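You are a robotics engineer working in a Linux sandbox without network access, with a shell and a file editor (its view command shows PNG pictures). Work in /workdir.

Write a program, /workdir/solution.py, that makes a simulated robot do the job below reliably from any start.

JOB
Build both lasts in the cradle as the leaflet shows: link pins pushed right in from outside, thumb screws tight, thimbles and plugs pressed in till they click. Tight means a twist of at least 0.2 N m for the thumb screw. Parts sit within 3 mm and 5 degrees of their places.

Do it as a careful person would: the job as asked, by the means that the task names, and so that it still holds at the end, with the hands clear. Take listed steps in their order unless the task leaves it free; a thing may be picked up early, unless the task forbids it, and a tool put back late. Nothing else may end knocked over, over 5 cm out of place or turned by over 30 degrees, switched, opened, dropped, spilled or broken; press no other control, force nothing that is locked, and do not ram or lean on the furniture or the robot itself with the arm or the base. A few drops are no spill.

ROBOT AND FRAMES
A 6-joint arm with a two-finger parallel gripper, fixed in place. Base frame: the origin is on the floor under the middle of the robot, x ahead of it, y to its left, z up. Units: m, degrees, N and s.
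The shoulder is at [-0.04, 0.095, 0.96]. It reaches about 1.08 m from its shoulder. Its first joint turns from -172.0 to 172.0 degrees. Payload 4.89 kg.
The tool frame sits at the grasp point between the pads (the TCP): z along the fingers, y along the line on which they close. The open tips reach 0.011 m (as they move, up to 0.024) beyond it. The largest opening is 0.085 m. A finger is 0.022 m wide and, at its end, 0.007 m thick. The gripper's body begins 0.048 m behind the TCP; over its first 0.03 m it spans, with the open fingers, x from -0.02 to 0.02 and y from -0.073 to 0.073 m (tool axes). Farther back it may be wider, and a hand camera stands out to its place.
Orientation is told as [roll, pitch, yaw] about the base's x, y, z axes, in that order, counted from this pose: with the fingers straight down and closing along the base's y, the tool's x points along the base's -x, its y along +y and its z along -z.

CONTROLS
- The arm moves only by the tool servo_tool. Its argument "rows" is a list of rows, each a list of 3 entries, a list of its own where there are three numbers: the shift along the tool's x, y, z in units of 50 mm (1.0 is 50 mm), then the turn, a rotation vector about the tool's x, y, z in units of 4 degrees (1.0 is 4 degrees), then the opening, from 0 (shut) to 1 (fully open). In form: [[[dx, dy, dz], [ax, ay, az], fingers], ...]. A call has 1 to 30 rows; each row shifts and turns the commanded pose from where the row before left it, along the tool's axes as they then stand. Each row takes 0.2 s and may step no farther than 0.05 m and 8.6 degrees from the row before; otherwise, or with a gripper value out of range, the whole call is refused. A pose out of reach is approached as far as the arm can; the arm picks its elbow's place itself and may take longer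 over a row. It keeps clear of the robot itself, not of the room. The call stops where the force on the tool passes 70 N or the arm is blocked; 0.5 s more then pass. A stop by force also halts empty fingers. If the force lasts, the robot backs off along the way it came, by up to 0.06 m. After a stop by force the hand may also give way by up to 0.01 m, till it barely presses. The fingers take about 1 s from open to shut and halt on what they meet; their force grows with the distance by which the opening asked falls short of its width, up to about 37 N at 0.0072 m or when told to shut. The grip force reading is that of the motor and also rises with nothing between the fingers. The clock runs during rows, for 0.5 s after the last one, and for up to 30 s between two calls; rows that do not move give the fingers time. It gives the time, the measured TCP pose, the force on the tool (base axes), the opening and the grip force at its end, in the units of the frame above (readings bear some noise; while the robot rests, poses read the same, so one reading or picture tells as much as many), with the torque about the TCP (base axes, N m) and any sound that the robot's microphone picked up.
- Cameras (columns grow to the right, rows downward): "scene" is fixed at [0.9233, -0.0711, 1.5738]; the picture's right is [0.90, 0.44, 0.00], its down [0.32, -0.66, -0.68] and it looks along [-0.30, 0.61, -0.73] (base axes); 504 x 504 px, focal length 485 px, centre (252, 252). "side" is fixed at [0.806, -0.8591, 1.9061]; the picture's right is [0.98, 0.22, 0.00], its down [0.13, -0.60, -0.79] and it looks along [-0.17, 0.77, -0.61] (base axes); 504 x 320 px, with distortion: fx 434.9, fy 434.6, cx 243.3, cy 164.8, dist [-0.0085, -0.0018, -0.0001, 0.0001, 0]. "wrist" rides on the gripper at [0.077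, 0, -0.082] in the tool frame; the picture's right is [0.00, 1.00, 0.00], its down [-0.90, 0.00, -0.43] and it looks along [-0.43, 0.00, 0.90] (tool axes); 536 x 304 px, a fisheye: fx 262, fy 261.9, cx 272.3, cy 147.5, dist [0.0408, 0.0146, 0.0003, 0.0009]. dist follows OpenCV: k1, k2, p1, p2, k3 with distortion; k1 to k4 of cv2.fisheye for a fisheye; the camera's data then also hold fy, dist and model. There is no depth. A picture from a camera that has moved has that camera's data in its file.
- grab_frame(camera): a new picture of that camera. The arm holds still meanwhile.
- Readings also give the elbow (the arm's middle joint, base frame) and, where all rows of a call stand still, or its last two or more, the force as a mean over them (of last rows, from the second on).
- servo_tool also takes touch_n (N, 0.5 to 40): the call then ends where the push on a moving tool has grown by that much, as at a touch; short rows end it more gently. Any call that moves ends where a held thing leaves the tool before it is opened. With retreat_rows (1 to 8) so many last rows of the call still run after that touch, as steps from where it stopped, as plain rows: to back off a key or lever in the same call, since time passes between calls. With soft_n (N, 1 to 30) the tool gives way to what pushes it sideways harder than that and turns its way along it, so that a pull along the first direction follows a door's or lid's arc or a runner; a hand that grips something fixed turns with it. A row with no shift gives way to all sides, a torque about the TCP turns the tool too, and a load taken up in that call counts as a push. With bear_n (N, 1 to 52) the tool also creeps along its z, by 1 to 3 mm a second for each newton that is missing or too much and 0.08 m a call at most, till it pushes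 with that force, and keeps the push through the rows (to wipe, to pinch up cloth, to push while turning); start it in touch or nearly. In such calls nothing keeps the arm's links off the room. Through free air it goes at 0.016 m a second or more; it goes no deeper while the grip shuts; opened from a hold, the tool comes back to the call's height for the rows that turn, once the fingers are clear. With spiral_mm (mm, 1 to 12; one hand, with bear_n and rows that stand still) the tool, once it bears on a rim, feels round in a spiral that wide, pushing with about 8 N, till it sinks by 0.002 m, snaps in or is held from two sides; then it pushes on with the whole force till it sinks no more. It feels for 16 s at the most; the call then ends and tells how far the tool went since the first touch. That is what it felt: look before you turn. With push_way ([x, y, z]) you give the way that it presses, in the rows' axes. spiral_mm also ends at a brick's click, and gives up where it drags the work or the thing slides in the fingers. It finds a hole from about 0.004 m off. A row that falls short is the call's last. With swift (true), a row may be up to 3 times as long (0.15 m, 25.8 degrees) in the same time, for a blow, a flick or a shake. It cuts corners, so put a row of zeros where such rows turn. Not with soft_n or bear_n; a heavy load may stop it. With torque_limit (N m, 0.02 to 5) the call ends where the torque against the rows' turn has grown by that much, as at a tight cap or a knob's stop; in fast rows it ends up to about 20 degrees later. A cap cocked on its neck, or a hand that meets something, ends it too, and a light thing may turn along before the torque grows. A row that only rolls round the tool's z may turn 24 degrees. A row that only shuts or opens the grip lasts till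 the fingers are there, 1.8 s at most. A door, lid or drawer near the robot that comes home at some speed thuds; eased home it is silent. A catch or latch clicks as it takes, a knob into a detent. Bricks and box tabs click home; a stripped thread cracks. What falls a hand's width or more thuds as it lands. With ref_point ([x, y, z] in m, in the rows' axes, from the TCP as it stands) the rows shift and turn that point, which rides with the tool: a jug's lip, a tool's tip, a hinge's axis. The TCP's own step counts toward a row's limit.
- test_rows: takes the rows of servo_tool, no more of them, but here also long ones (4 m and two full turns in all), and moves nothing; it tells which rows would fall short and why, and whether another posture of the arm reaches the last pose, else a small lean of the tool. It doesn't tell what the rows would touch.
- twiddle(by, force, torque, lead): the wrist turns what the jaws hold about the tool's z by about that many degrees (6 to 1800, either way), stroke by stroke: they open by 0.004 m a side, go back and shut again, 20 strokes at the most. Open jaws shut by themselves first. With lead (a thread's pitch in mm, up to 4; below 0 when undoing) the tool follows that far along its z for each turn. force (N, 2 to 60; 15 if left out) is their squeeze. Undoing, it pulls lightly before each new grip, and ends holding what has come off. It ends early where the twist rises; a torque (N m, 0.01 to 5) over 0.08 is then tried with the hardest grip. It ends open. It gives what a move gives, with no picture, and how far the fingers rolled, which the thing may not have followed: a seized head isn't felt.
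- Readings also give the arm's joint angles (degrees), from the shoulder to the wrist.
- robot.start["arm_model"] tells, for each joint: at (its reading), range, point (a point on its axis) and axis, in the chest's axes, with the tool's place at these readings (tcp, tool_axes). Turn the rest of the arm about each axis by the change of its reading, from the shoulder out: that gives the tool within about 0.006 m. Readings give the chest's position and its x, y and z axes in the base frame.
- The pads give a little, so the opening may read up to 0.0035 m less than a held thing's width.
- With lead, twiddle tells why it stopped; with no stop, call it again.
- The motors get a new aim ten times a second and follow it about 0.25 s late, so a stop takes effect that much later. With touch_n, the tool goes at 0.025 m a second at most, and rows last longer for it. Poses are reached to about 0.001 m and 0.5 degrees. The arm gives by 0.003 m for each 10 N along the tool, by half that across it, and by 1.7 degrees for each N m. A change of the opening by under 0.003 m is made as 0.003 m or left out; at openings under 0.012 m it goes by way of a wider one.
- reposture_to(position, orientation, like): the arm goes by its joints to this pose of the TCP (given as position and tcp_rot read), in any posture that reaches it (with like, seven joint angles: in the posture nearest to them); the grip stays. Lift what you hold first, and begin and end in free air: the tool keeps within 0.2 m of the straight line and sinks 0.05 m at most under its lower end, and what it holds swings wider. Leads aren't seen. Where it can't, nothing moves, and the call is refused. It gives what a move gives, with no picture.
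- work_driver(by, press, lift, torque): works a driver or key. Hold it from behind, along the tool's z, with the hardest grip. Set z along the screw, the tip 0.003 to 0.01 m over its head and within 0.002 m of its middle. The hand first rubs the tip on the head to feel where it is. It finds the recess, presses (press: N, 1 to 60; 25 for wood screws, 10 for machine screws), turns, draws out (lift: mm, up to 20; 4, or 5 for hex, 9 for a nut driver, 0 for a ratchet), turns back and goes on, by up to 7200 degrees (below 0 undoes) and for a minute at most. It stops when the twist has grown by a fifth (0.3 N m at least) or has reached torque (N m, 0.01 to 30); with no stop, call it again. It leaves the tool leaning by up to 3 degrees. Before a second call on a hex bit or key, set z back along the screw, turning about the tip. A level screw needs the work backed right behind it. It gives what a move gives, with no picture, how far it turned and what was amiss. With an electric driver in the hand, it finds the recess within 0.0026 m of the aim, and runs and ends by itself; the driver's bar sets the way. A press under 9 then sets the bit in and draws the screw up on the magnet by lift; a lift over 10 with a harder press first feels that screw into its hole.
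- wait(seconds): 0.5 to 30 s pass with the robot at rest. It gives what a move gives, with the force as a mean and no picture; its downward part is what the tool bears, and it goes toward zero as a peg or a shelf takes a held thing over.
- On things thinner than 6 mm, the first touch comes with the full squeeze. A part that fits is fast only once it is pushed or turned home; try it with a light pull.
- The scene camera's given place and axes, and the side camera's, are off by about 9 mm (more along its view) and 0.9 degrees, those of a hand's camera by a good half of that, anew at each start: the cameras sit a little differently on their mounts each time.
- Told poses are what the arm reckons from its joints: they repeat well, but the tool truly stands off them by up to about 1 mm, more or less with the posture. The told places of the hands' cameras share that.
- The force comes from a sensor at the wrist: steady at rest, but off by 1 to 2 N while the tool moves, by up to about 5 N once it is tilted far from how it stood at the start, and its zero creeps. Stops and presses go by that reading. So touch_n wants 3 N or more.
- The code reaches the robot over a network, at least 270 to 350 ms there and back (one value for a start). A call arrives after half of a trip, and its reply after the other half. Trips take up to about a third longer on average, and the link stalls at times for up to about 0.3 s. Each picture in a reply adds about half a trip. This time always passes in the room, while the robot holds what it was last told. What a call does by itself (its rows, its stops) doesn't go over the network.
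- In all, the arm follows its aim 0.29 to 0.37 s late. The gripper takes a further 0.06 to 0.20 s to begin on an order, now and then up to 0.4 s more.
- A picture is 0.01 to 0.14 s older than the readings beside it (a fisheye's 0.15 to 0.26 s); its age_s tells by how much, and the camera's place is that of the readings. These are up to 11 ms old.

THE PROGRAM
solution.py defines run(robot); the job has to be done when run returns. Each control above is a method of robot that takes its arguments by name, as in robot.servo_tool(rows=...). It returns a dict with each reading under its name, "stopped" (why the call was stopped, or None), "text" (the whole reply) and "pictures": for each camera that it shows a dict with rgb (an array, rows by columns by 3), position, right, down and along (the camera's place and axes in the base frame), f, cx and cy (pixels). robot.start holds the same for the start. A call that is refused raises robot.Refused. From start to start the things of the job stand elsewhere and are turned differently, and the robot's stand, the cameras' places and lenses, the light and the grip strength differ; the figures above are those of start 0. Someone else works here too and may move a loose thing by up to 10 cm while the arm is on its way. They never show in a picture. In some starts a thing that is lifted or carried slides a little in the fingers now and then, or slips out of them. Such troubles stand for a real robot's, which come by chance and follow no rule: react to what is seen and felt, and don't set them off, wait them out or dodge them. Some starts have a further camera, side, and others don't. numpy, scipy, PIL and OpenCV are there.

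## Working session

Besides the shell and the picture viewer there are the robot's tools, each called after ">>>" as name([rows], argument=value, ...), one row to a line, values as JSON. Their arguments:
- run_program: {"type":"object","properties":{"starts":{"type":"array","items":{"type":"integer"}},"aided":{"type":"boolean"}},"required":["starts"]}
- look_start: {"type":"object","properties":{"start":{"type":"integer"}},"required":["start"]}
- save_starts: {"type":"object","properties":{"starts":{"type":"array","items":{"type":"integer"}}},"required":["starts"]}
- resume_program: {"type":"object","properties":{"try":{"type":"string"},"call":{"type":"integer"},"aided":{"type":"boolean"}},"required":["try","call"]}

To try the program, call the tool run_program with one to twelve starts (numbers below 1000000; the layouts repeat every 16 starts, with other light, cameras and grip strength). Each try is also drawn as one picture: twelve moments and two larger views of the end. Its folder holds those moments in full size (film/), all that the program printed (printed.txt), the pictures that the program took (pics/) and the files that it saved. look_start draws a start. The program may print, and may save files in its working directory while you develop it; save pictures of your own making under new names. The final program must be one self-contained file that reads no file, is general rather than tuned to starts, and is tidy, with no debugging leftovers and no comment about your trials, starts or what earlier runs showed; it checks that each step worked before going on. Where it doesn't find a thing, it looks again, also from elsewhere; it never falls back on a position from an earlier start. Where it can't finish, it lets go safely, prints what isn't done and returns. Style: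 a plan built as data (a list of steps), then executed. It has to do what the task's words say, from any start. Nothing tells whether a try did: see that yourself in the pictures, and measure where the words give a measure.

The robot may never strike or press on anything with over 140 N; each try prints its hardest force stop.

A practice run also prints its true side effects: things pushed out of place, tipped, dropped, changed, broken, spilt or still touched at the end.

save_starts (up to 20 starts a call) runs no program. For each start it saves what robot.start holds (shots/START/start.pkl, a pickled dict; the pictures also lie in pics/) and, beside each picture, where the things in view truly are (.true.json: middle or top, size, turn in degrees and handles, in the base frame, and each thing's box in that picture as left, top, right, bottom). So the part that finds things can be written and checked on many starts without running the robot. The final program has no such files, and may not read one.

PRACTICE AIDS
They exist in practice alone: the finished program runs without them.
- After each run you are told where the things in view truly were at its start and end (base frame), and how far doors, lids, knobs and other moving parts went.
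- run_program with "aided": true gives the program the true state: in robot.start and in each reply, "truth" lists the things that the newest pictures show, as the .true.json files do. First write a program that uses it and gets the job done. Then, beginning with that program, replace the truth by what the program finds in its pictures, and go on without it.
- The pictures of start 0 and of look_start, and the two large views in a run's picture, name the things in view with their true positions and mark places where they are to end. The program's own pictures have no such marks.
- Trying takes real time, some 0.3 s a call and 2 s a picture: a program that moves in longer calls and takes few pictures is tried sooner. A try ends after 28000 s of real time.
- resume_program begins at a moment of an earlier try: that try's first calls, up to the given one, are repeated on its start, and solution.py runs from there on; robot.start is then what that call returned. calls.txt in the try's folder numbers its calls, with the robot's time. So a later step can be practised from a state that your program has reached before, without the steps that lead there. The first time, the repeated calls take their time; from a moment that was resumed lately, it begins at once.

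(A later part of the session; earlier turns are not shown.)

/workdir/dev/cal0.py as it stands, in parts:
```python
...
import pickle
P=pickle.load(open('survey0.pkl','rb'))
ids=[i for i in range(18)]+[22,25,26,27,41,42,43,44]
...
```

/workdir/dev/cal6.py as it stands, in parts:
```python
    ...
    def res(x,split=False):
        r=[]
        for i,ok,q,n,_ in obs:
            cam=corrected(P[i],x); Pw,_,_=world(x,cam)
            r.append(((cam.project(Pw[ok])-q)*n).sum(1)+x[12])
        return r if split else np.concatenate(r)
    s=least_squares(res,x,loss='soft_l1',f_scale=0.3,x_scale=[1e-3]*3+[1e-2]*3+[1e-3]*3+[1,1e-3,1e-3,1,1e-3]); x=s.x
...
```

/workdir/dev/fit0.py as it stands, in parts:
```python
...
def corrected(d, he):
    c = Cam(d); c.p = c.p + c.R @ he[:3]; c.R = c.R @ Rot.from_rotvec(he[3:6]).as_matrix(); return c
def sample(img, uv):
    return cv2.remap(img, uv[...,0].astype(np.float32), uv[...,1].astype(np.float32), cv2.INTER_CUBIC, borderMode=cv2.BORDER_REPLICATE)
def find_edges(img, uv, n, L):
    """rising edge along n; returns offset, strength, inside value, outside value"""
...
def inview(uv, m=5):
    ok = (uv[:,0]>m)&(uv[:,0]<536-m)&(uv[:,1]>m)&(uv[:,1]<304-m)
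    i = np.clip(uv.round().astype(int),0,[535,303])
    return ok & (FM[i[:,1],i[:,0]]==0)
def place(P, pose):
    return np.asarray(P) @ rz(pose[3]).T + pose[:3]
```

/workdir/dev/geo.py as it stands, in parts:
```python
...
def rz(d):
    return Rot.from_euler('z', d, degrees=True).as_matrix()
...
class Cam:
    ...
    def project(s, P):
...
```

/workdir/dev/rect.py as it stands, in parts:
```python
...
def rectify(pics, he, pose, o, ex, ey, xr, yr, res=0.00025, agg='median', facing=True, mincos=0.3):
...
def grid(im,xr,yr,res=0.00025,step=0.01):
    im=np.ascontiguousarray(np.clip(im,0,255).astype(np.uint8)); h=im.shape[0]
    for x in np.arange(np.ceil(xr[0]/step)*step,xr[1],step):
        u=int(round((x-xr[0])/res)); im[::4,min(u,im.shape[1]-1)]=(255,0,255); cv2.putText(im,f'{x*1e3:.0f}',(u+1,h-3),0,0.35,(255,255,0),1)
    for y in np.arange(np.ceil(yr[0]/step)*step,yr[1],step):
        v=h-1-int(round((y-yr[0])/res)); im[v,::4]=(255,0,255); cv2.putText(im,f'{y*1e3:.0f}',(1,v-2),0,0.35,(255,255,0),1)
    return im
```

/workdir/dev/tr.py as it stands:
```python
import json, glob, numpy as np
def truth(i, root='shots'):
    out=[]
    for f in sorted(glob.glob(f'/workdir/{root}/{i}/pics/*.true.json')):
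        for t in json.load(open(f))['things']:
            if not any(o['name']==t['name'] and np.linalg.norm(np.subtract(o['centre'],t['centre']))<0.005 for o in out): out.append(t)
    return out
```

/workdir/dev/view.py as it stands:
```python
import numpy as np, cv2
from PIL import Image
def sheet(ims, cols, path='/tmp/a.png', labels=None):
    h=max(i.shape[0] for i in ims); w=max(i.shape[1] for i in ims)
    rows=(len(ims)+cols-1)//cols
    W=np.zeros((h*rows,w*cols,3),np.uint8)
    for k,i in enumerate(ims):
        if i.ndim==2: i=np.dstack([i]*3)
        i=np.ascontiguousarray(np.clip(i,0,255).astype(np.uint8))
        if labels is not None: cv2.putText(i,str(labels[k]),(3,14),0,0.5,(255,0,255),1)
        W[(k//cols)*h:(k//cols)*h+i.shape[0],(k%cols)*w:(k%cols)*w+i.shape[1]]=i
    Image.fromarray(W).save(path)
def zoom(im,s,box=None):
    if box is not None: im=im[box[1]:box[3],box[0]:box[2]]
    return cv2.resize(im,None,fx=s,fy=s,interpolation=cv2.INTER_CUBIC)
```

View /tmp/a.png

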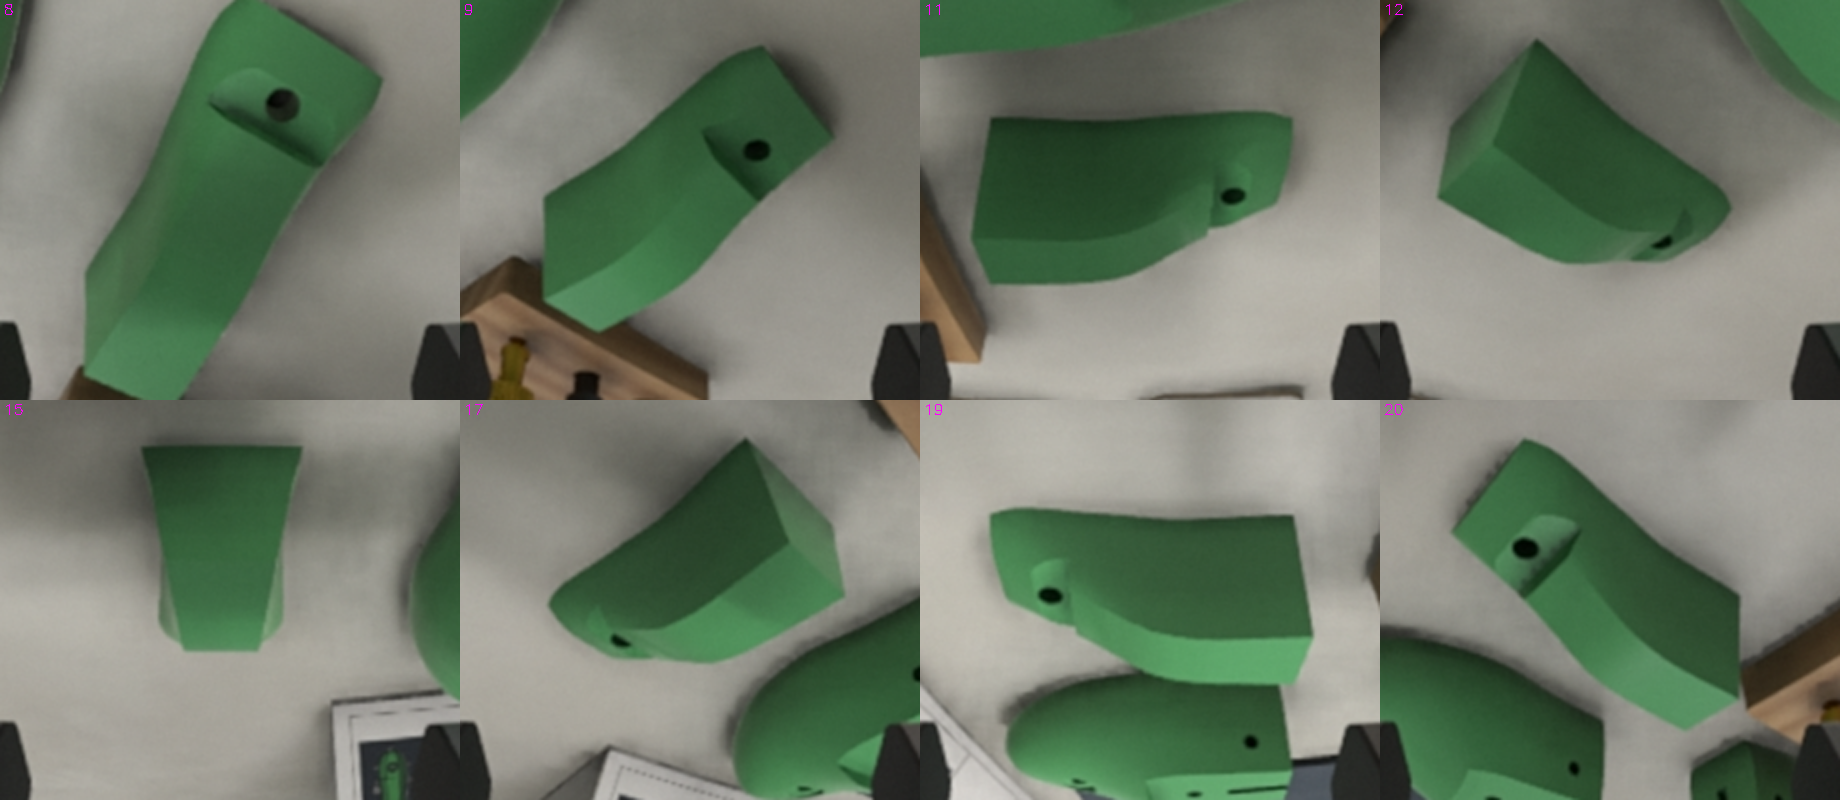

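```bash
cd /workdir/dev; for n in 0 6; do sed -e 's/return r if split else np.concatenate(r)/return r if split else np.concatenate(r+[(x[10:12]-[0.29,0.25])*1e5*SC,(x[[13]]-x[8]+0.006)*1e5])/; s/^x=/SC=10;x=/' cal$n.py > calb$n.py; python3 calb$n.py | tail -2; echo; done
cat > carve.py <<'EOF'
from rect import *
import sys
def green(rgb):
    f=rgb.astype(np.float32); return f[...,1]-0.8*f[...,0]-0.2*f[...,2]
def carve(pics,he,pose,xr,yr,zr,res=0.001):
    xs,ys,zs=[np.arange(a,b+1e-9,res) for a,b in (xr,yr,zr)]
    G=np.stack(np.meshgrid(xs,ys,zs,indexing='ij'),-1); Pw=place(G.reshape(-1,3),np.array(pose))
    V=[]
    for d in pics:
        g=cv2.GaussianBlur(green(d['rgb']),(0,0),0.6); m=(g>18).astype(np.uint8)
        mx=cv2.dilate(g,np.ones((5,5))); 
        big=cv2.resize(g-np.maximum(mx*0.5,12),None,fx=4,fy=4,interpolation=cv2.INTER_CUBIC)>0
        from scipy.ndimage import binary_fill_holes
        big=binary_fill_holes(big).astype(np.uint8)
        sd=(cv2.distanceTransform(big,2,5)-cv2.distanceTransform(1-big,2,5))/4
        cam=corrected(d,he); uv=cam.project(Pw)
        from scipy.ndimage import map_coordinates
        v=map_coordinates(sd,[uv[:,1]*4+1.5,uv[:,0]*4+1.5],order=1,mode='nearest')*np.linalg.norm(Pw-cam.p,axis=1)/262
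        v[~inview(uv,1)]=1; V.append(v.astype(np.float32))
    V=np.sort(V,0)
    return xs,ys,zs,V[0].reshape(G.shape[:3])
if __name__=='__main__':
    P=pickle.load(open('survey6.pkl','rb')); he=np.load('he6.npy')
    out={}
    for tag,pose,xr,yr,zr in (('cone',[0.668,0.391,0.74,37],(-.06,.06),(-.036,.036),(0,.05)),('heel',[0.474,0.325,0.74,42],(-.054,.054),(-.035,.035),(0,.1)),('RF',[0.601,0.484,0.74,45],(-.08,.08),(-.046,.046),(0,.062)),('LF',[0.219,0.702,0.74,36],(-.08,.08),(-.046,.046),(0,.062))):
        out[tag]=carve([p for p in P if p['tag']==tag],he,pose,xr,yr,zr)
    pickle.dump(out,open('carve.pkl','wb'))
EOF
python3 carve.py; python3 -c "
from rect import *
C=pickle.load(open('carve.pkl','rb'))
ims=[]
for tag in ('cone','heel','RF'):
    xs,ys,zs,V=C[tag]; k=4
    def up(S): return cv2.resize(S,None,fx=k,fy=k,interpolation=cv2.INTER_LINEAR)
    im=np.zeros((len(ys)*k,len(xs)*k,3),np.uint8)
    for zi in range(0,len(zs),10):
        cs,_=cv2.findContours((up(V[:,::-1,zi].T)>0).astype(np.uint8),1,1); cv2.drawContours(im,cs,-1,(255-zi*2,80+zi*2,100),1)
    ims.append(grid(im,(xs[0]-.0005,xs[-1]),(ys[0]-.0005,ys[-1]),0.001/k))
    im=np.zeros((len(zs)*k,len(xs)*k,3),np.uint8); im[up(V.max(1).T[::-1])>0]=120
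    ims.append(grid(im,(xs[0]-.0005,xs[-1]),(zs[0]-.0005,zs[-1]),0.001/k))
    im=np.zeros((len(zs)*k,len(ys)*k,3),np.uint8)
    for xi in range(10,len(xs),15):
        cs,_=cv2.findContours((up(V[xi].T[::-1])>0).astype(np.uint8),1,1); cv2.drawContours(im,cs,-1,(255-xi,80+xi,100),1)
    ims.append(grid(im,(ys[0]-.0005,ys[-1]),(zs[0]-.0005,zs[-1]),0.001/k))
sheet(ims,3)
"
```

```text
[-1.46 -3.48 -7.65] [-0.72 -0.17 -0.22] [ 0.5693  0.6064  0.7457 44.9757  0.29    0.25   -0.1589  0.7397] 0.14768929703285938 2211
0 114 [0.16 0.   0.17] | 1 97 [0.06 0.   0.02] | 2 95 [ 0.08  0.   -0.02] | 3 118 [ 0.2  0.  -0.1] | 4 116 [ 0.22  0.   -0.2 ] | 5 95 [ 0.12  0.   -0.06] | 6 108 [0.14 0.   0.08] | 7 123 [ 0.11 -0.05  0.01] | 8 95 [0.08 0.   0.07] | 9 81 [ 0.1   0.   -0.04] | 10 82 [ 0.18  0.   -0.14] | 11 86 [ 0.4   0.   -0.11] | 12 53 [0.08 0.   0.08] | 13 78 [0.2  0.   0.22] | 14 56 [ 0.09  0.   -0.05] | 15 89 [0.2  0.   0.21] | 16 87 [ 0.28  0.   -0.31] | 17 70 [0.19 0.   0.11] | 22 51 [ 0.12 -0.06 -0.59] | 25 93 [ 0.1  -0.07 -0.16] | 26 29 [ 0.1  -0.02 -0.22] | 27 77 [ 0.47  0.26 -0.42] | 41 104 [ 0.16 -0.16  0.14] | 42 94 [ 0.26 -0.07  0.42] | 43 43 [0.11 0.15 0.14] | 44 74 [0.18 0.35 0.1 ] | 
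[ 0.11 -0.34 10.08] [-0.14  0.4  -0.36] [ 0.3949  0.5695  0.7464 45.0523  0.29    0.25   -0.1087  0.7404] 0.0961000461682463 732
0 81 [0.09 0.   0.05] | 1 91 [ 0.14  0.   -0.05] | 2 104 [ 0.14  0.   -0.01] | 3 110 [ 0.08  0.   -0.  ] | 4 76 [ 0.11  0.   -0.07] | 5 84 [0.09 0.   0.  ] | 6 86 [ 0.07 -0.24 -0.  ] | 7 97 [0.09 0.   0.07] | 
```

View /tmp/a.png

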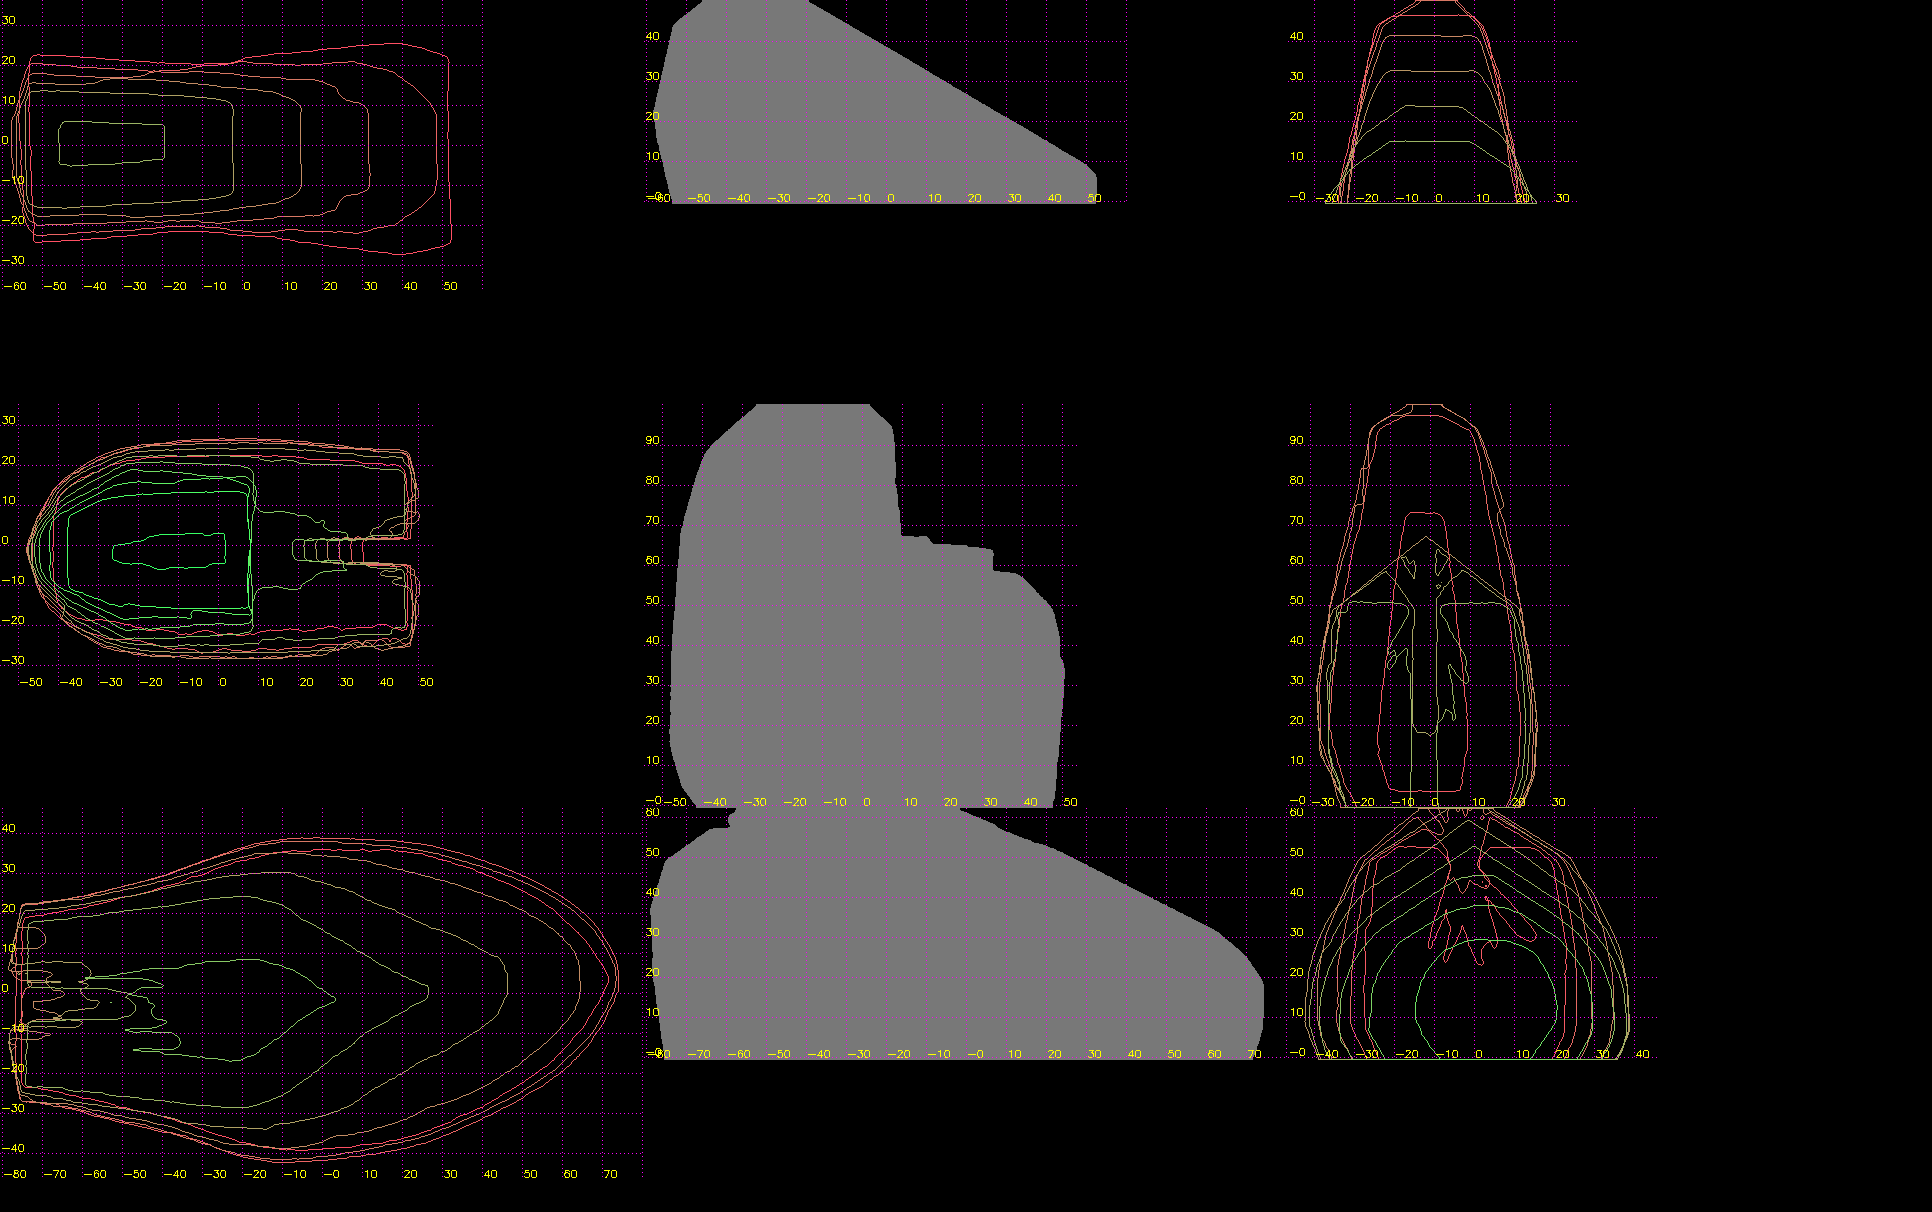

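```bash
cd /workdir/dev; python3 -c "
from rect import *
P=pickle.load(open('survey6.pkl','rb')); he=np.load('he6.npy')
T=lambda t:[p for p in P if p['tag']==t]
pose={'cone':[0.668,0.391,0.7404,37],'heel':[0.474,0.325,0.7404,42],'RF':[0.601,0.484,0.7404,45],'LF':[0.219,0.702,0.7404,36]}
ims=[];r=0.000125
def add(t,o,ex,ey,xr,yr,mc=0.3):
    ims.append(grid(rectify(T(t),he,pose[t],o,ex,ey,xr,yr,r,mincos=mc)*1.5,xr,yr,r))
X,Y,Z=np.eye(3)
add('RF',[0,0,.05],X,Y,(-.08,-.005),(-.025,.025))
add('LF',[0,0,.05],X,Y,(-.08,-.005),(-.025,.025))
add('RF',[0,0,.04],X,Y,(.0,.075),(-.025,.025))
add('heel',[0,0,.05],X,Y,(-.02,.055),(-.025,.025))
add('heel',[0,0,.095],X,Y,(-.05,.025),(-.025,.025))
add('cone',[0,0,.02],X,Y,(-.015,.06),(-.025,.025))
add('RF',[0,-.028,0],X,Z,(-.08,-.005),(0.005,.055))
add('heel',[0,-.026,0],X,Z,(-.02,.055),(0.005,.055))
add('heel',[0.0475,0,0],Y,Z,(-.0375,.0375),(0.005,.055),0.2)
sheet(ims,3)
"
```

```text
(no output)
```

View /tmp/a.png

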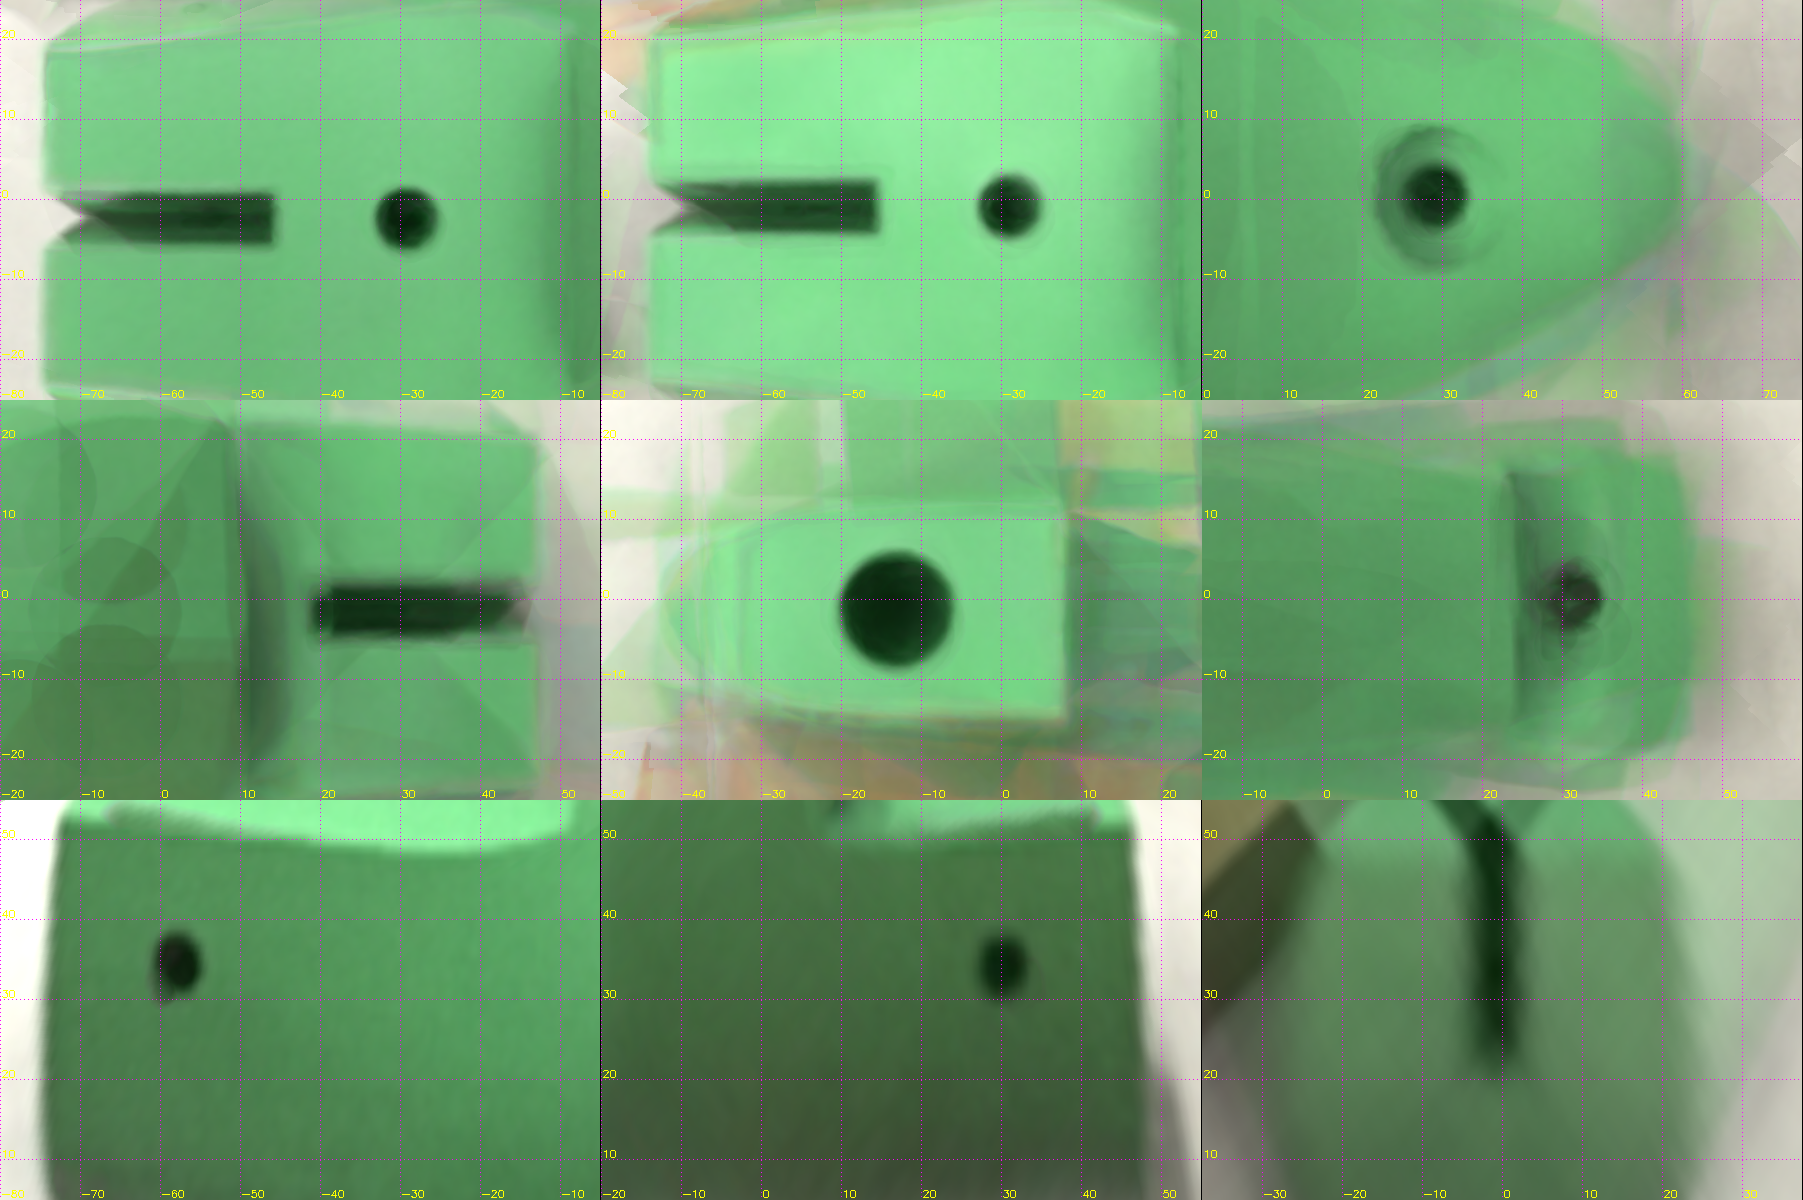

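```bash
cd /workdir/dev; cat > shape0.py <<'EOF'
from rect import *
LEV=np.array([0,.12,.3,.5,.7,.88,1.0])
def loft_vertices(T, side=1):
    T=np.asarray(T,float); x,c,h,w=T[:,0],T[:,1]*side,T[:,2],T[:,3:]
    y=np.hstack([c[:,None]+w,(c[:,None]-w)[:,::-1]]); z=h[:,None]*np.r_[LEV,LEV[::-1]]
    return np.stack([np.repeat(x[:,None],14,1),y,z],-1).reshape(-1,3)*1e-3
def loft_faces(n,m=14):
    F=[]
    for i in range(n-1):
        for k in range(m):
            a,b,c,d=i*m+k,i*m+(k+1)%m,(i+1)*m+(k+1)%m,(i+1)*m+k
            F+= [(a,b,c),(a,c,d)] if k<m//2 else [(a,b,d),(b,c,d)]
    for k in range(1,m-1): F+=[(0,k+1,k),((n-1)*m,(n-1)*m+k,(n-1)*m+k+1)]
    return np.array(F)
def edges_of(F):
    E={}
    for f,t in enumerate(F):
        for k in range(3):
            a,b=t[k],t[(k+1)%3]; E.setdefault((min(a,b),max(a,b)),[]).append((f,t[(k+2)%3]))
    return np.array([(a,b,v[0][0],v[1][0],v[0][1]) for (a,b),v in E.items() if len(v)==2])
def hits(V,F,o,D):
    a=V[F[:,0]];e1=V[F[:,1]]-a;e2=V[F[:,2]]-a;s=o-a
    n=np.cross(e1,e2); det=-(D@n.T); det[abs(det)<1e-15]=1e-15
    u=(D@np.cross(e2,s).T)/det; v=(D@np.cross(s,e1).T)/det; t=(s*n).sum(1)/det
    return np.where((u>=0)&(v>=0)&(u+v<=1)&(t>0),t,np.inf).min(1)
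def outline(V,F,E,eye,step=0.003):
    n=np.cross(V[F[:,1]]-V[F[:,0]],V[F[:,2]]-V[F[:,0]]); front=((eye-V[F[:,0]])*n).sum(1)>0
    S=E[front[E[:,2]]!=front[E[:,3]]]
    k=np.maximum(1,(np.linalg.norm(V[S[:,0]]-V[S[:,1]],axis=1)/step).round().astype(int))
    S=np.repeat(S,k,0); u=np.concatenate([(np.arange(j)+.5)/j for j in k])[:,None]
    P=V[S[:,0]]*(1-u)+V[S[:,1]]*u; out=np.cross(V[S[:,1]]-V[S[:,0]],P-eye); out/=np.linalg.norm(out,axis=1,keepdims=True)+1e-12
    out*=-np.sign(((V[S[:,4]]-P)*out).sum(1))[:,None]
    ok=np.isinf(hits(V,F,eye,P+out*0.0004-eye))&(np.linalg.norm(V[S[:,0]]-V[S[:,1]],axis=1)>0.001)
    return S[ok,:2],u[ok],P[ok],out[ok],(V[S[:,1]]-V[S[:,0]])[ok]
def green(rgb):
    f=rgb.astype(np.float32); return f[...,1]-0.8*f[...,0]-0.2*f[...,2]
def img_normal(cam,Pw,tw,ow):
    uv=cam.project(Pw); t=cam.project(Pw+tw/np.linalg.norm(tw,axis=1,keepdims=True)*1e-4)-uv; t/=np.linalg.norm(t,axis=1,keepdims=True)+1e-12
    n=np.stack([t[:,1],-t[:,0]],1); n*=np.sign(((cam.project(Pw+ow*1e-4)-uv)*n).sum(1))[:,None]
    return uv,n
def ring(c,r,ax,n=16):
    a=np.arange(n)*2*np.pi/n; e1,e2=[np.eye(3)[i] for i in range(3) if i!=ax]
    o=np.cos(a)[:,None]*e1+np.sin(a)[:,None]*e2
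    return np.array(c)*1e-3+o*r*1e-3,-np.sin(a)[:,None]*e1+np.cos(a)[:,None]*e2,o
def line(a,b,o,n):
    a,b=np.array(a)*1e-3,np.array(b)*1e-3; u=((np.arange(n)+.5)/n)[:,None]
    return a*(1-u)+b*u,np.tile(b-a,(n,1)),np.tile(np.array(o,float),(n,1))
def cat(L): return [np.vstack(z) for z in zip(*L)]
EOF
cat > fitshape.py <<'EOF'
from shape0 import *
import sys
tag=sys.argv[1]
P6=pickle.load(open('survey6.pkl','rb')); he6=np.load('he6.npy'); P0=pickle.load(open('survey0.pkl','rb')); he0=np.load('he0.npy')
C=pickle.load(open('carve.pkl','rb'))
from scipy.interpolate import RegularGridInterpolator as RGI
def init(tag,xs_,hs,off,yo):
    xs,ys,zs,V=C[tag]; f=RGI((xs,ys,zs),V,bounds_error=False,fill_value=-1); T=[]
    for x,h in zip(xs_,hs):
        w=[];c=[]
        xx=np.clip(x,xs_[0]+1.5,xs_[-1]-1.5)
        for t in LEV:
            y=np.arange(-45,45,.2); v=f(np.c_[np.full(len(y),(xx+off)*1e-3),y*1e-3,np.full(len(y),t*h*1e-3+2e-4)])>0
            if v.any(): w.append((y[v].max()-y[v].min())/2); c.append((y[v].max()+y[v].min())/2)
            else: w.append(3)
        T.append([x,np.median(c[:4])-yo if tag=='RF' else 0,h]+w)
    return np.array(T,float)
def org(c,yaw,off,yo): return np.r_[np.array(c)+(rz(yaw)@[off*1e-3,yo*1e-3,0])[:2],0.74,yaw]
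if tag=='fore':
    xs=[0,12,28,45,57,66,66.2,80,95,110,124,136,144,149.5]; hs=[50,50,50,50,50,50,57,50,45,40,36,31,26,18]
    T=init('RF',xs,hs,-75,-2.5); T[:4,1]=0
    for i in range(6,14): T[i,9]=min(T[i,9],T[i,5]*0.3); T[i,8]=min(T[i,8],T[i,5]*0.65)
    groups=[([p for p in P6 if p['tag']=='RF'],he6,org([0.601,0.484],45,-75,-2.5),1),([p for p in P6 if p['tag']=='LF'][1:],he6,org([0.219,0.702],36,-75,-0.9),-1),([P0[i] for i in (22,23,24,25,26,27,28)],he0,org([0.72,0.463],48,-75,-0.8),1)]
    fixh=[0,1,2,3,4,5]; fixc=[0,1,2]
    feat=np.array([29,3.25,45.5,4.0,104,3,40,4.0,17,34,28,3.2])
    def marks(f,side):
        return cat([line([3,f[1],50],[f[0]-2,f[1],50],[0,1,0],8),line([3,-f[1],50],[f[0]-2,-f[1],50],[0,-1,0],8),line([f[0],-1.5,50],[f[0],1.5,50],[1,0,0],3),ring([f[2],0,50],f[3],2),ring([f[4],f[5]*side,f[6]],f[7],2),ring([f[8],f[10],f[9]],f[11],1),ring([f[8],-f[10],f[9]],f[11],1)])
    up=np.array([[0,0,1]]*(19+32)+[[0,1,0]]*16+[[0,-1,0]]*16,float)
if tag=='heel':
    xs=[-95,-92,-86,-78,-68,-55,-40,-39.8,-26,-12,0]; hs=[35,62,86,94,95,95,95,50,50,50,50]
    T=init('heel',xs,hs,47.5,-1.2)
    groups=[([p for p in P6 if p['tag']=='heel'],he6,org([0.474,0.325],42,47.5,-1.2),1),([p for p in P0 if p['tag']=='heel'],he0,org([0.393,0.495],-26,47.5,0),1)]
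    fixh=[4,5,6,7,8,9,10]; fixc=list(range(11))
    feat=np.array([-29,3.25,-61,7.2,-17,34,26,3.2])
    def marks(f,side):
        return cat([line([-3,f[1],50],[f[0]+2,f[1],50],[0,1,0],8),line([-3,-f[1],50],[f[0]+2,-f[1],50],[0,-1,0],8),line([f[0],-1.5,50],[f[0],1.5,50],[-1,0,0],3),ring([f[2],0,95],f[3],2,32),ring([f[4],f[6],f[5]],f[7],1),ring([f[4],-f[6],f[5]],f[7],1)])
    up=np.array([[0,0,1]]*(19+32)+[[0,1,0]]*16+[[0,-1,0]]*16,float)
if tag=='cone':
    xs=[0,15,30,42,54,66,76,76.2,88,97,105.5]; hs=[45,45,45,43,38,31,25,17,17,12,7]
    T=init('cone',xs,hs,-53,-0.8)
    groups=[([p for p in P6 if p['tag']=='cone'],he6,org([0.668,0.391],37,-53,-0.8),1),([P0[i] for i in (67,68,69,70)],he0,org([0.913,0.476],29,-53,0),1)]
    fixh=[0,1]; fixc=list(range(11))
    feat=np.array([85,17,4.2])
    def marks(f,side): return cat([ring([f[0],0,f[1]],f[2],2)])
    up=np.array([[0,0,1]]*16,float)
n=len(T); F=loft_faces(n); E=edges_of(F)
free=np.ones(T.shape,bool); free[:,0]=False; free[fixh,2]=False; free[fixc,1]=False; free[-1 if tag!='heel' else 0,0]=True
T0=T.copy(); nf=free.sum(); ng=len(groups); feat0=feat.copy()
x=np.r_[T[free],feat,np.zeros(4*ng),np.zeros(2*ng)]
def unpack(x):
    T=T0.copy(); T[free]=x[:nf]; f=x[nf:nf+len(feat)]; d=x[nf+len(feat):][:4*ng].reshape(ng,4); b=x[-2*ng:].reshape(ng,2)
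    return T,f,[g[2]+dd*[1e-3,1e-3,1e-3,1] for g,dd in zip(groups,d)],b,d
for it,L in enumerate((6,4,3,2,2,2,2)):
    T,f,poses,b,_=unpack(x); obs=[]
    for gi,(pics,he,_,side) in enumerate(groups):
        V=loft_vertices(T,side); pose=poses[gi]; R=rz(pose[3])
        for d in pics:
            cam=corrected(d,he); eye=R.T@(cam.p-pose[:3])
            S,u,Pp,out,tan=outline(V,F,E,eye)
            uv,nn=img_normal(cam,place(Pp,pose),tan@R.T,out@R.T)
            g=green(d['rgb']); off,st,vi,vo=find_edges(-g,uv,nn,L)
            ok=inview(uv)&(-vi>18)&(-vo<0.3*-vi)
            Pm,tm,om=marks(f,side); uvm,nm=img_normal(cam,place(Pm,pose),tm@R.T,om@R.T)
            offm,stm,vim,vom=find_edges(d['rgb'][...,1].astype(np.float32),uvm,nm,min(L,4))
            D=eye-Pm; D/=np.linalg.norm(D,axis=1,keepdims=True)
            okm=inview(uvm)&(vim<0.6*vom)&((D*up).sum(1)>0.45)&(hits(V,F,eye,Pm-eye)>0.96)&(sample(g,(uvm+nm*3)[None])[0]>15)
            obs.append((gi,cam,S[ok],u[ok],(uv+off[:,None]*nn)[ok],nn[ok],okm,(uvm+offm[:,None]*nm)[okm],nm[okm],d))
    def res(x,split=False):
        T,f,poses,b,dd=unpack(x); r=[];rm=[]
        Vs=[place(loft_vertices(T,g[3]),p) for g,p in zip(groups,poses)]; Ms=[place(marks(f,g[3])[0],p) for g,p in zip(groups,poses)]
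        for gi,cam,S,u,q,nn,okm,qm,nm,_ in obs:
            V=Vs[gi]; r.append(((cam.project(V[S[:,0]]*(1-u)+V[S[:,1]]*u)-q)*nn).sum(1)+b[gi,0])
            rm.append(((cam.project(Ms[gi][okm])-qm)*nm).sum(1)+b[gi,1])
        if split: return r,rm
        W=T[:,3:]; dx=np.diff(T0[:,0]); sl=np.diff(T[:,1:],axis=0)/np.maximum(dx,1)[:,None]; good=(dx[1:]>1)&(dx[:-1]>1)
        cw=np.diff(np.diff(W,axis=1)/np.diff(LEV),axis=1)/np.maximum(T[:,2:3],10)
        st=np.where(dx<1)[0][0]; lo,hi=(st,st+1) if T[st,2]<T[st+1,2] else (st+1,st)
        cont=W[lo]-np.interp(LEV*T[lo,2],LEV*T[hi,2],W[hi])
        reg=[(np.diff(sl,axis=0)[good]).ravel()*1.5,cw.ravel()*1.0,np.maximum(cw,0).ravel()*(0 if tag!='fore' else 5),(T-T0)[free]*0.02,cont*1.0,[T[lo,1]-T[hi,1]],dd[:,2]*3,b.ravel()*10,(f-feat0)*0.02]
        return np.concatenate(r+rm+reg)
    s=least_squares(res,x,loss='soft_l1',f_scale=0.4,max_nfev=6); x=s.x
    r,rm=res(x,True); print(it,np.median(abs(np.concatenate(r))).round(3),np.percentile(abs(np.concatenate(r)),90).round(3),np.median(abs(np.concatenate(rm))).round(3),sum(map(len,r)),sum(map(len,rm)))
T,f,poses,b,dd=unpack(x)
np.set_printoptions(precision=1,suppress=True,linewidth=200); print(T); np.set_printoptions(precision=2); print(f); print(b.ravel(),dd.ravel())
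pickle.dump((T,f,poses),open(f'shape_{tag}.pkl','wb'))
EOF
for t in fore heel cone; do timeout 500 python3 fitshape.py $t | tail -n +6; done
```

```text
5 0.194 0.512 0.206 5512 1688
6 0.193 0.51 0.204 5507 1696
[[  0.    0.   50.   21.5  24.4  25.1  25.   24.   22.5  21.1]
 [ 12.    0.   50.   23.3  25.9  26.5  26.2  25.   23.6  22.3]
 [ 28.    0.   50.   26.8  29.2  30.   29.4  27.7  26.3  24.2]
 [ 45.    0.4  50.   31.9  34.8  35.5  34.6  32.6  29.2  26.3]
 [ 57.    0.7  50.   36.   39.1  39.4  38.   34.5  30.3  27. ]
 [ 66.    1.   50.   37.6  40.4  40.6  38.9  35.   29.1  24.2]
 [ 66.2   1.   56.9  37.6  40.6  40.5  38.   32.3  24.1  13.3]
 [ 80.    1.7  50.8  37.4  40.   39.8  37.7  31.6  22.1  12.2]
 [ 95.    2.5  45.4  36.4  38.6  38.4  36.3  30.3  20.3  11.9]
 [110.    3.5  40.9  31.6  34.3  34.6  33.   28.   19.5  11.9]
 [124.    4.6  34.8  24.8  28.1  28.6  28.   25.   19.7  13.3]
 [136.    5.6  32.3  14.8  18.8  21.3  21.1  18.8  14.2   6.8]
 [144.    6.4  26.5   5.1   8.   12.4  13.6  12.7   9.9   4.2]
 [148.8   7.   20.4  -1.5   0.    3.1   4.8   4.2   3.7   2. ]]
[ 29.3    3.5   45.67   3.99 104.57   3.09  38.9    4.09  17.46  35.62  25.76   3.4 ]
[-0.05 -0.28 -0.06 -0.27 -0.1  -0.29] [-0.14  0.13 -0.31 -0.26  0.33  0.02 -0.27  0.15 -0.43  0.97 -1.06 -0.32]
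5 0.251 0.674 0.194 3587 1203
6 0.249 0.659 0.196 3553 1203
[[-93.5   0.   63.8  -2.5   5.2   7.6   7.5   6.2   4.8   1. ]
 [-92.    0.   73.2   1.4  10.7  11.1   9.5   7.7   6.6   5.2]
 [-86.    0.   90.   16.6  18.6  18.4  16.2  12.9  10.4   9.1]
 [-78.    0.   95.5  20.   23.5  23.3  20.6  16.2  12.6  10.9]
 [-68.    0.   95.   23.4  26.7  26.4  23.7  18.5  15.1  12.9]
 [-55.    0.   95.   24.   27.7  27.5  24.5  19.5  15.4  13.4]
 [-40.    0.   95.   24.3  28.2  27.8  25.   19.6   9.6  13.4]
 [-39.8   0.   50.   24.3  27.   28.4  28.   26.8  25.7  23.9]
 [-26.    0.   50.   23.6  26.2  27.6  26.4  26.1  24.8  23.6]
 [-12.    0.   50.   22.4  24.7  26.   26.   24.8  23.3  22.3]
 [  0.    0.   50.   21.5  23.7  25.3  25.1  24.   22.4  21.2]]
[-29.41   3.51 -60.82   7.22 -17.58  35.08  24.39   3.48]
[-0.15 -0.3  -0.25 -0.28] [ 0.16 -0.01 -0.38  0.13 -0.96  0.83 -0.74  0.07]
5 0.232 0.663 0.299 2577 221
6 0.228 0.661 0.299 2616 221
[[  0.    0.   45.   23.8  22.7  20.4  18.3  16.3  14.5  13.3]
 [ 15.    0.   45.   23.2  21.7  19.7  18.   16.   14.9  12.9]
 [ 30.    0.   44.2  21.7  20.5  19.   17.5  16.5  14.3  12.5]
 [ 42.    0.   43.2  21.2  20.5  19.8  19.2  16.4  13.8  12.2]
 [ 54.    0.   38.3  22.5  22.2  21.2  18.3  16.   13.9  12.2]
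 [ 66.    0.   31.   23.9  23.3  21.1  19.   16.8  14.3  11.1]
 [ 76.    0.   25.4  25.   24.   22.3  20.2  17.5  13.8   9.6]
 [ 76.2   0.   18.1  25.1  24.2  23.   21.8  20.6  18.4  17. ]
 [ 88.    0.   15.5  26.6  26.   24.3  21.8  19.4  17.3  14.7]
 [ 97.    0.   11.8  26.5  25.5  23.5  21.5  18.1  14.6  12.3]
 [105.5   0.    7.3  23.8  23.3  20.9  18.4  15.8  12.5  10.1]]
[85.17 15.85  4.4 ]
[ 0.    0.   -0.18 -0.1 ] [ 0.02 -0.07 -0.24  0.29 -1.56  0.26 -0.74 -0.1 ]
```

```bash
cd /workdir/dev; python3 -c "
from tr import *
from geo import *
np.set_printoptions(precision=2,suppress=True)
acc={}
for i in range(16):
    T=truth(i)
    for pl in [t for t in T if t['name']=='link plate']:
        c=np.array(pl['centre']); near=[t for t in T if np.linalg.norm(np.subtract(t['centre'],c))<0.14 and t['name'] in('link pin','thumb screw','steel thimble','size plug')]
        for t in near:
            q=rz(pl['yaw']).T@(np.array(t['centre'])-c)*1e3
            acc.setdefault(t['name']+(str(int(q[1]>70)) if 'pin' in t['name'] else ''),[]).append(q)
for k,v in acc.items(): print(k,len(v),np.mean(v,0),np.std(v,0))
"
python3 -c "
from rect import *
P=pickle.load(open('survey0.pkl','rb')); he=np.load('he0.npy')
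T=[p for p in P if p['tag']=='tray']
pose=[0.807,0.213,0.7397,55]
ims=[];r=0.0002
def add(o,ex,ey,xr,yr,mc=0.3,T=T,r=r):
    ims.append(grid(rectify(T,he,pose,o,ex,ey,xr,yr,r,mincos=mc),xr,yr,r))
X,Y,Z=np.eye(3)
add([0,0,.02],X,Y,(-.06,.12),(-.035,.135))
add([0,0,.034],X,Y,(-.06,.12),(-.035,.135))
sheet(ims,2)
ims=[]
add([0,0.003,0],X,Z,(-.04,.04),(0,.07),0.5,r=0.00015)
add([0.077,0,0],-Y,Z,(-.125,.02),(0,.07),0.5,r=0.00015)
add([0,0.047,0],X,Z,(-.05,.03),(0,.07),0.5,r=0.00015)
add([0,0.0,0.054],X,Y,(-.04,.105),(-0.02,.05),0.5,r=0.00015)
sheet(ims,2,'/tmp/b.png')
"
```

```text
link pin1 32 [-7.01 96.71  2.  ] [0.62 0.42 0.  ]
link pin0 32 [-6.93 50.58  2.  ] [0.43 0.49 0.  ]
thumb screw 32 [75.05 94.    2.  ] [0.62 0.58 0.  ]
steel thimble 16 [75.05 47.24 -8.  ] [0.52 0.57 0.  ]
size plug 16 [75.14  2.   -9.  ] [0.39 0.65 0.  ]
```

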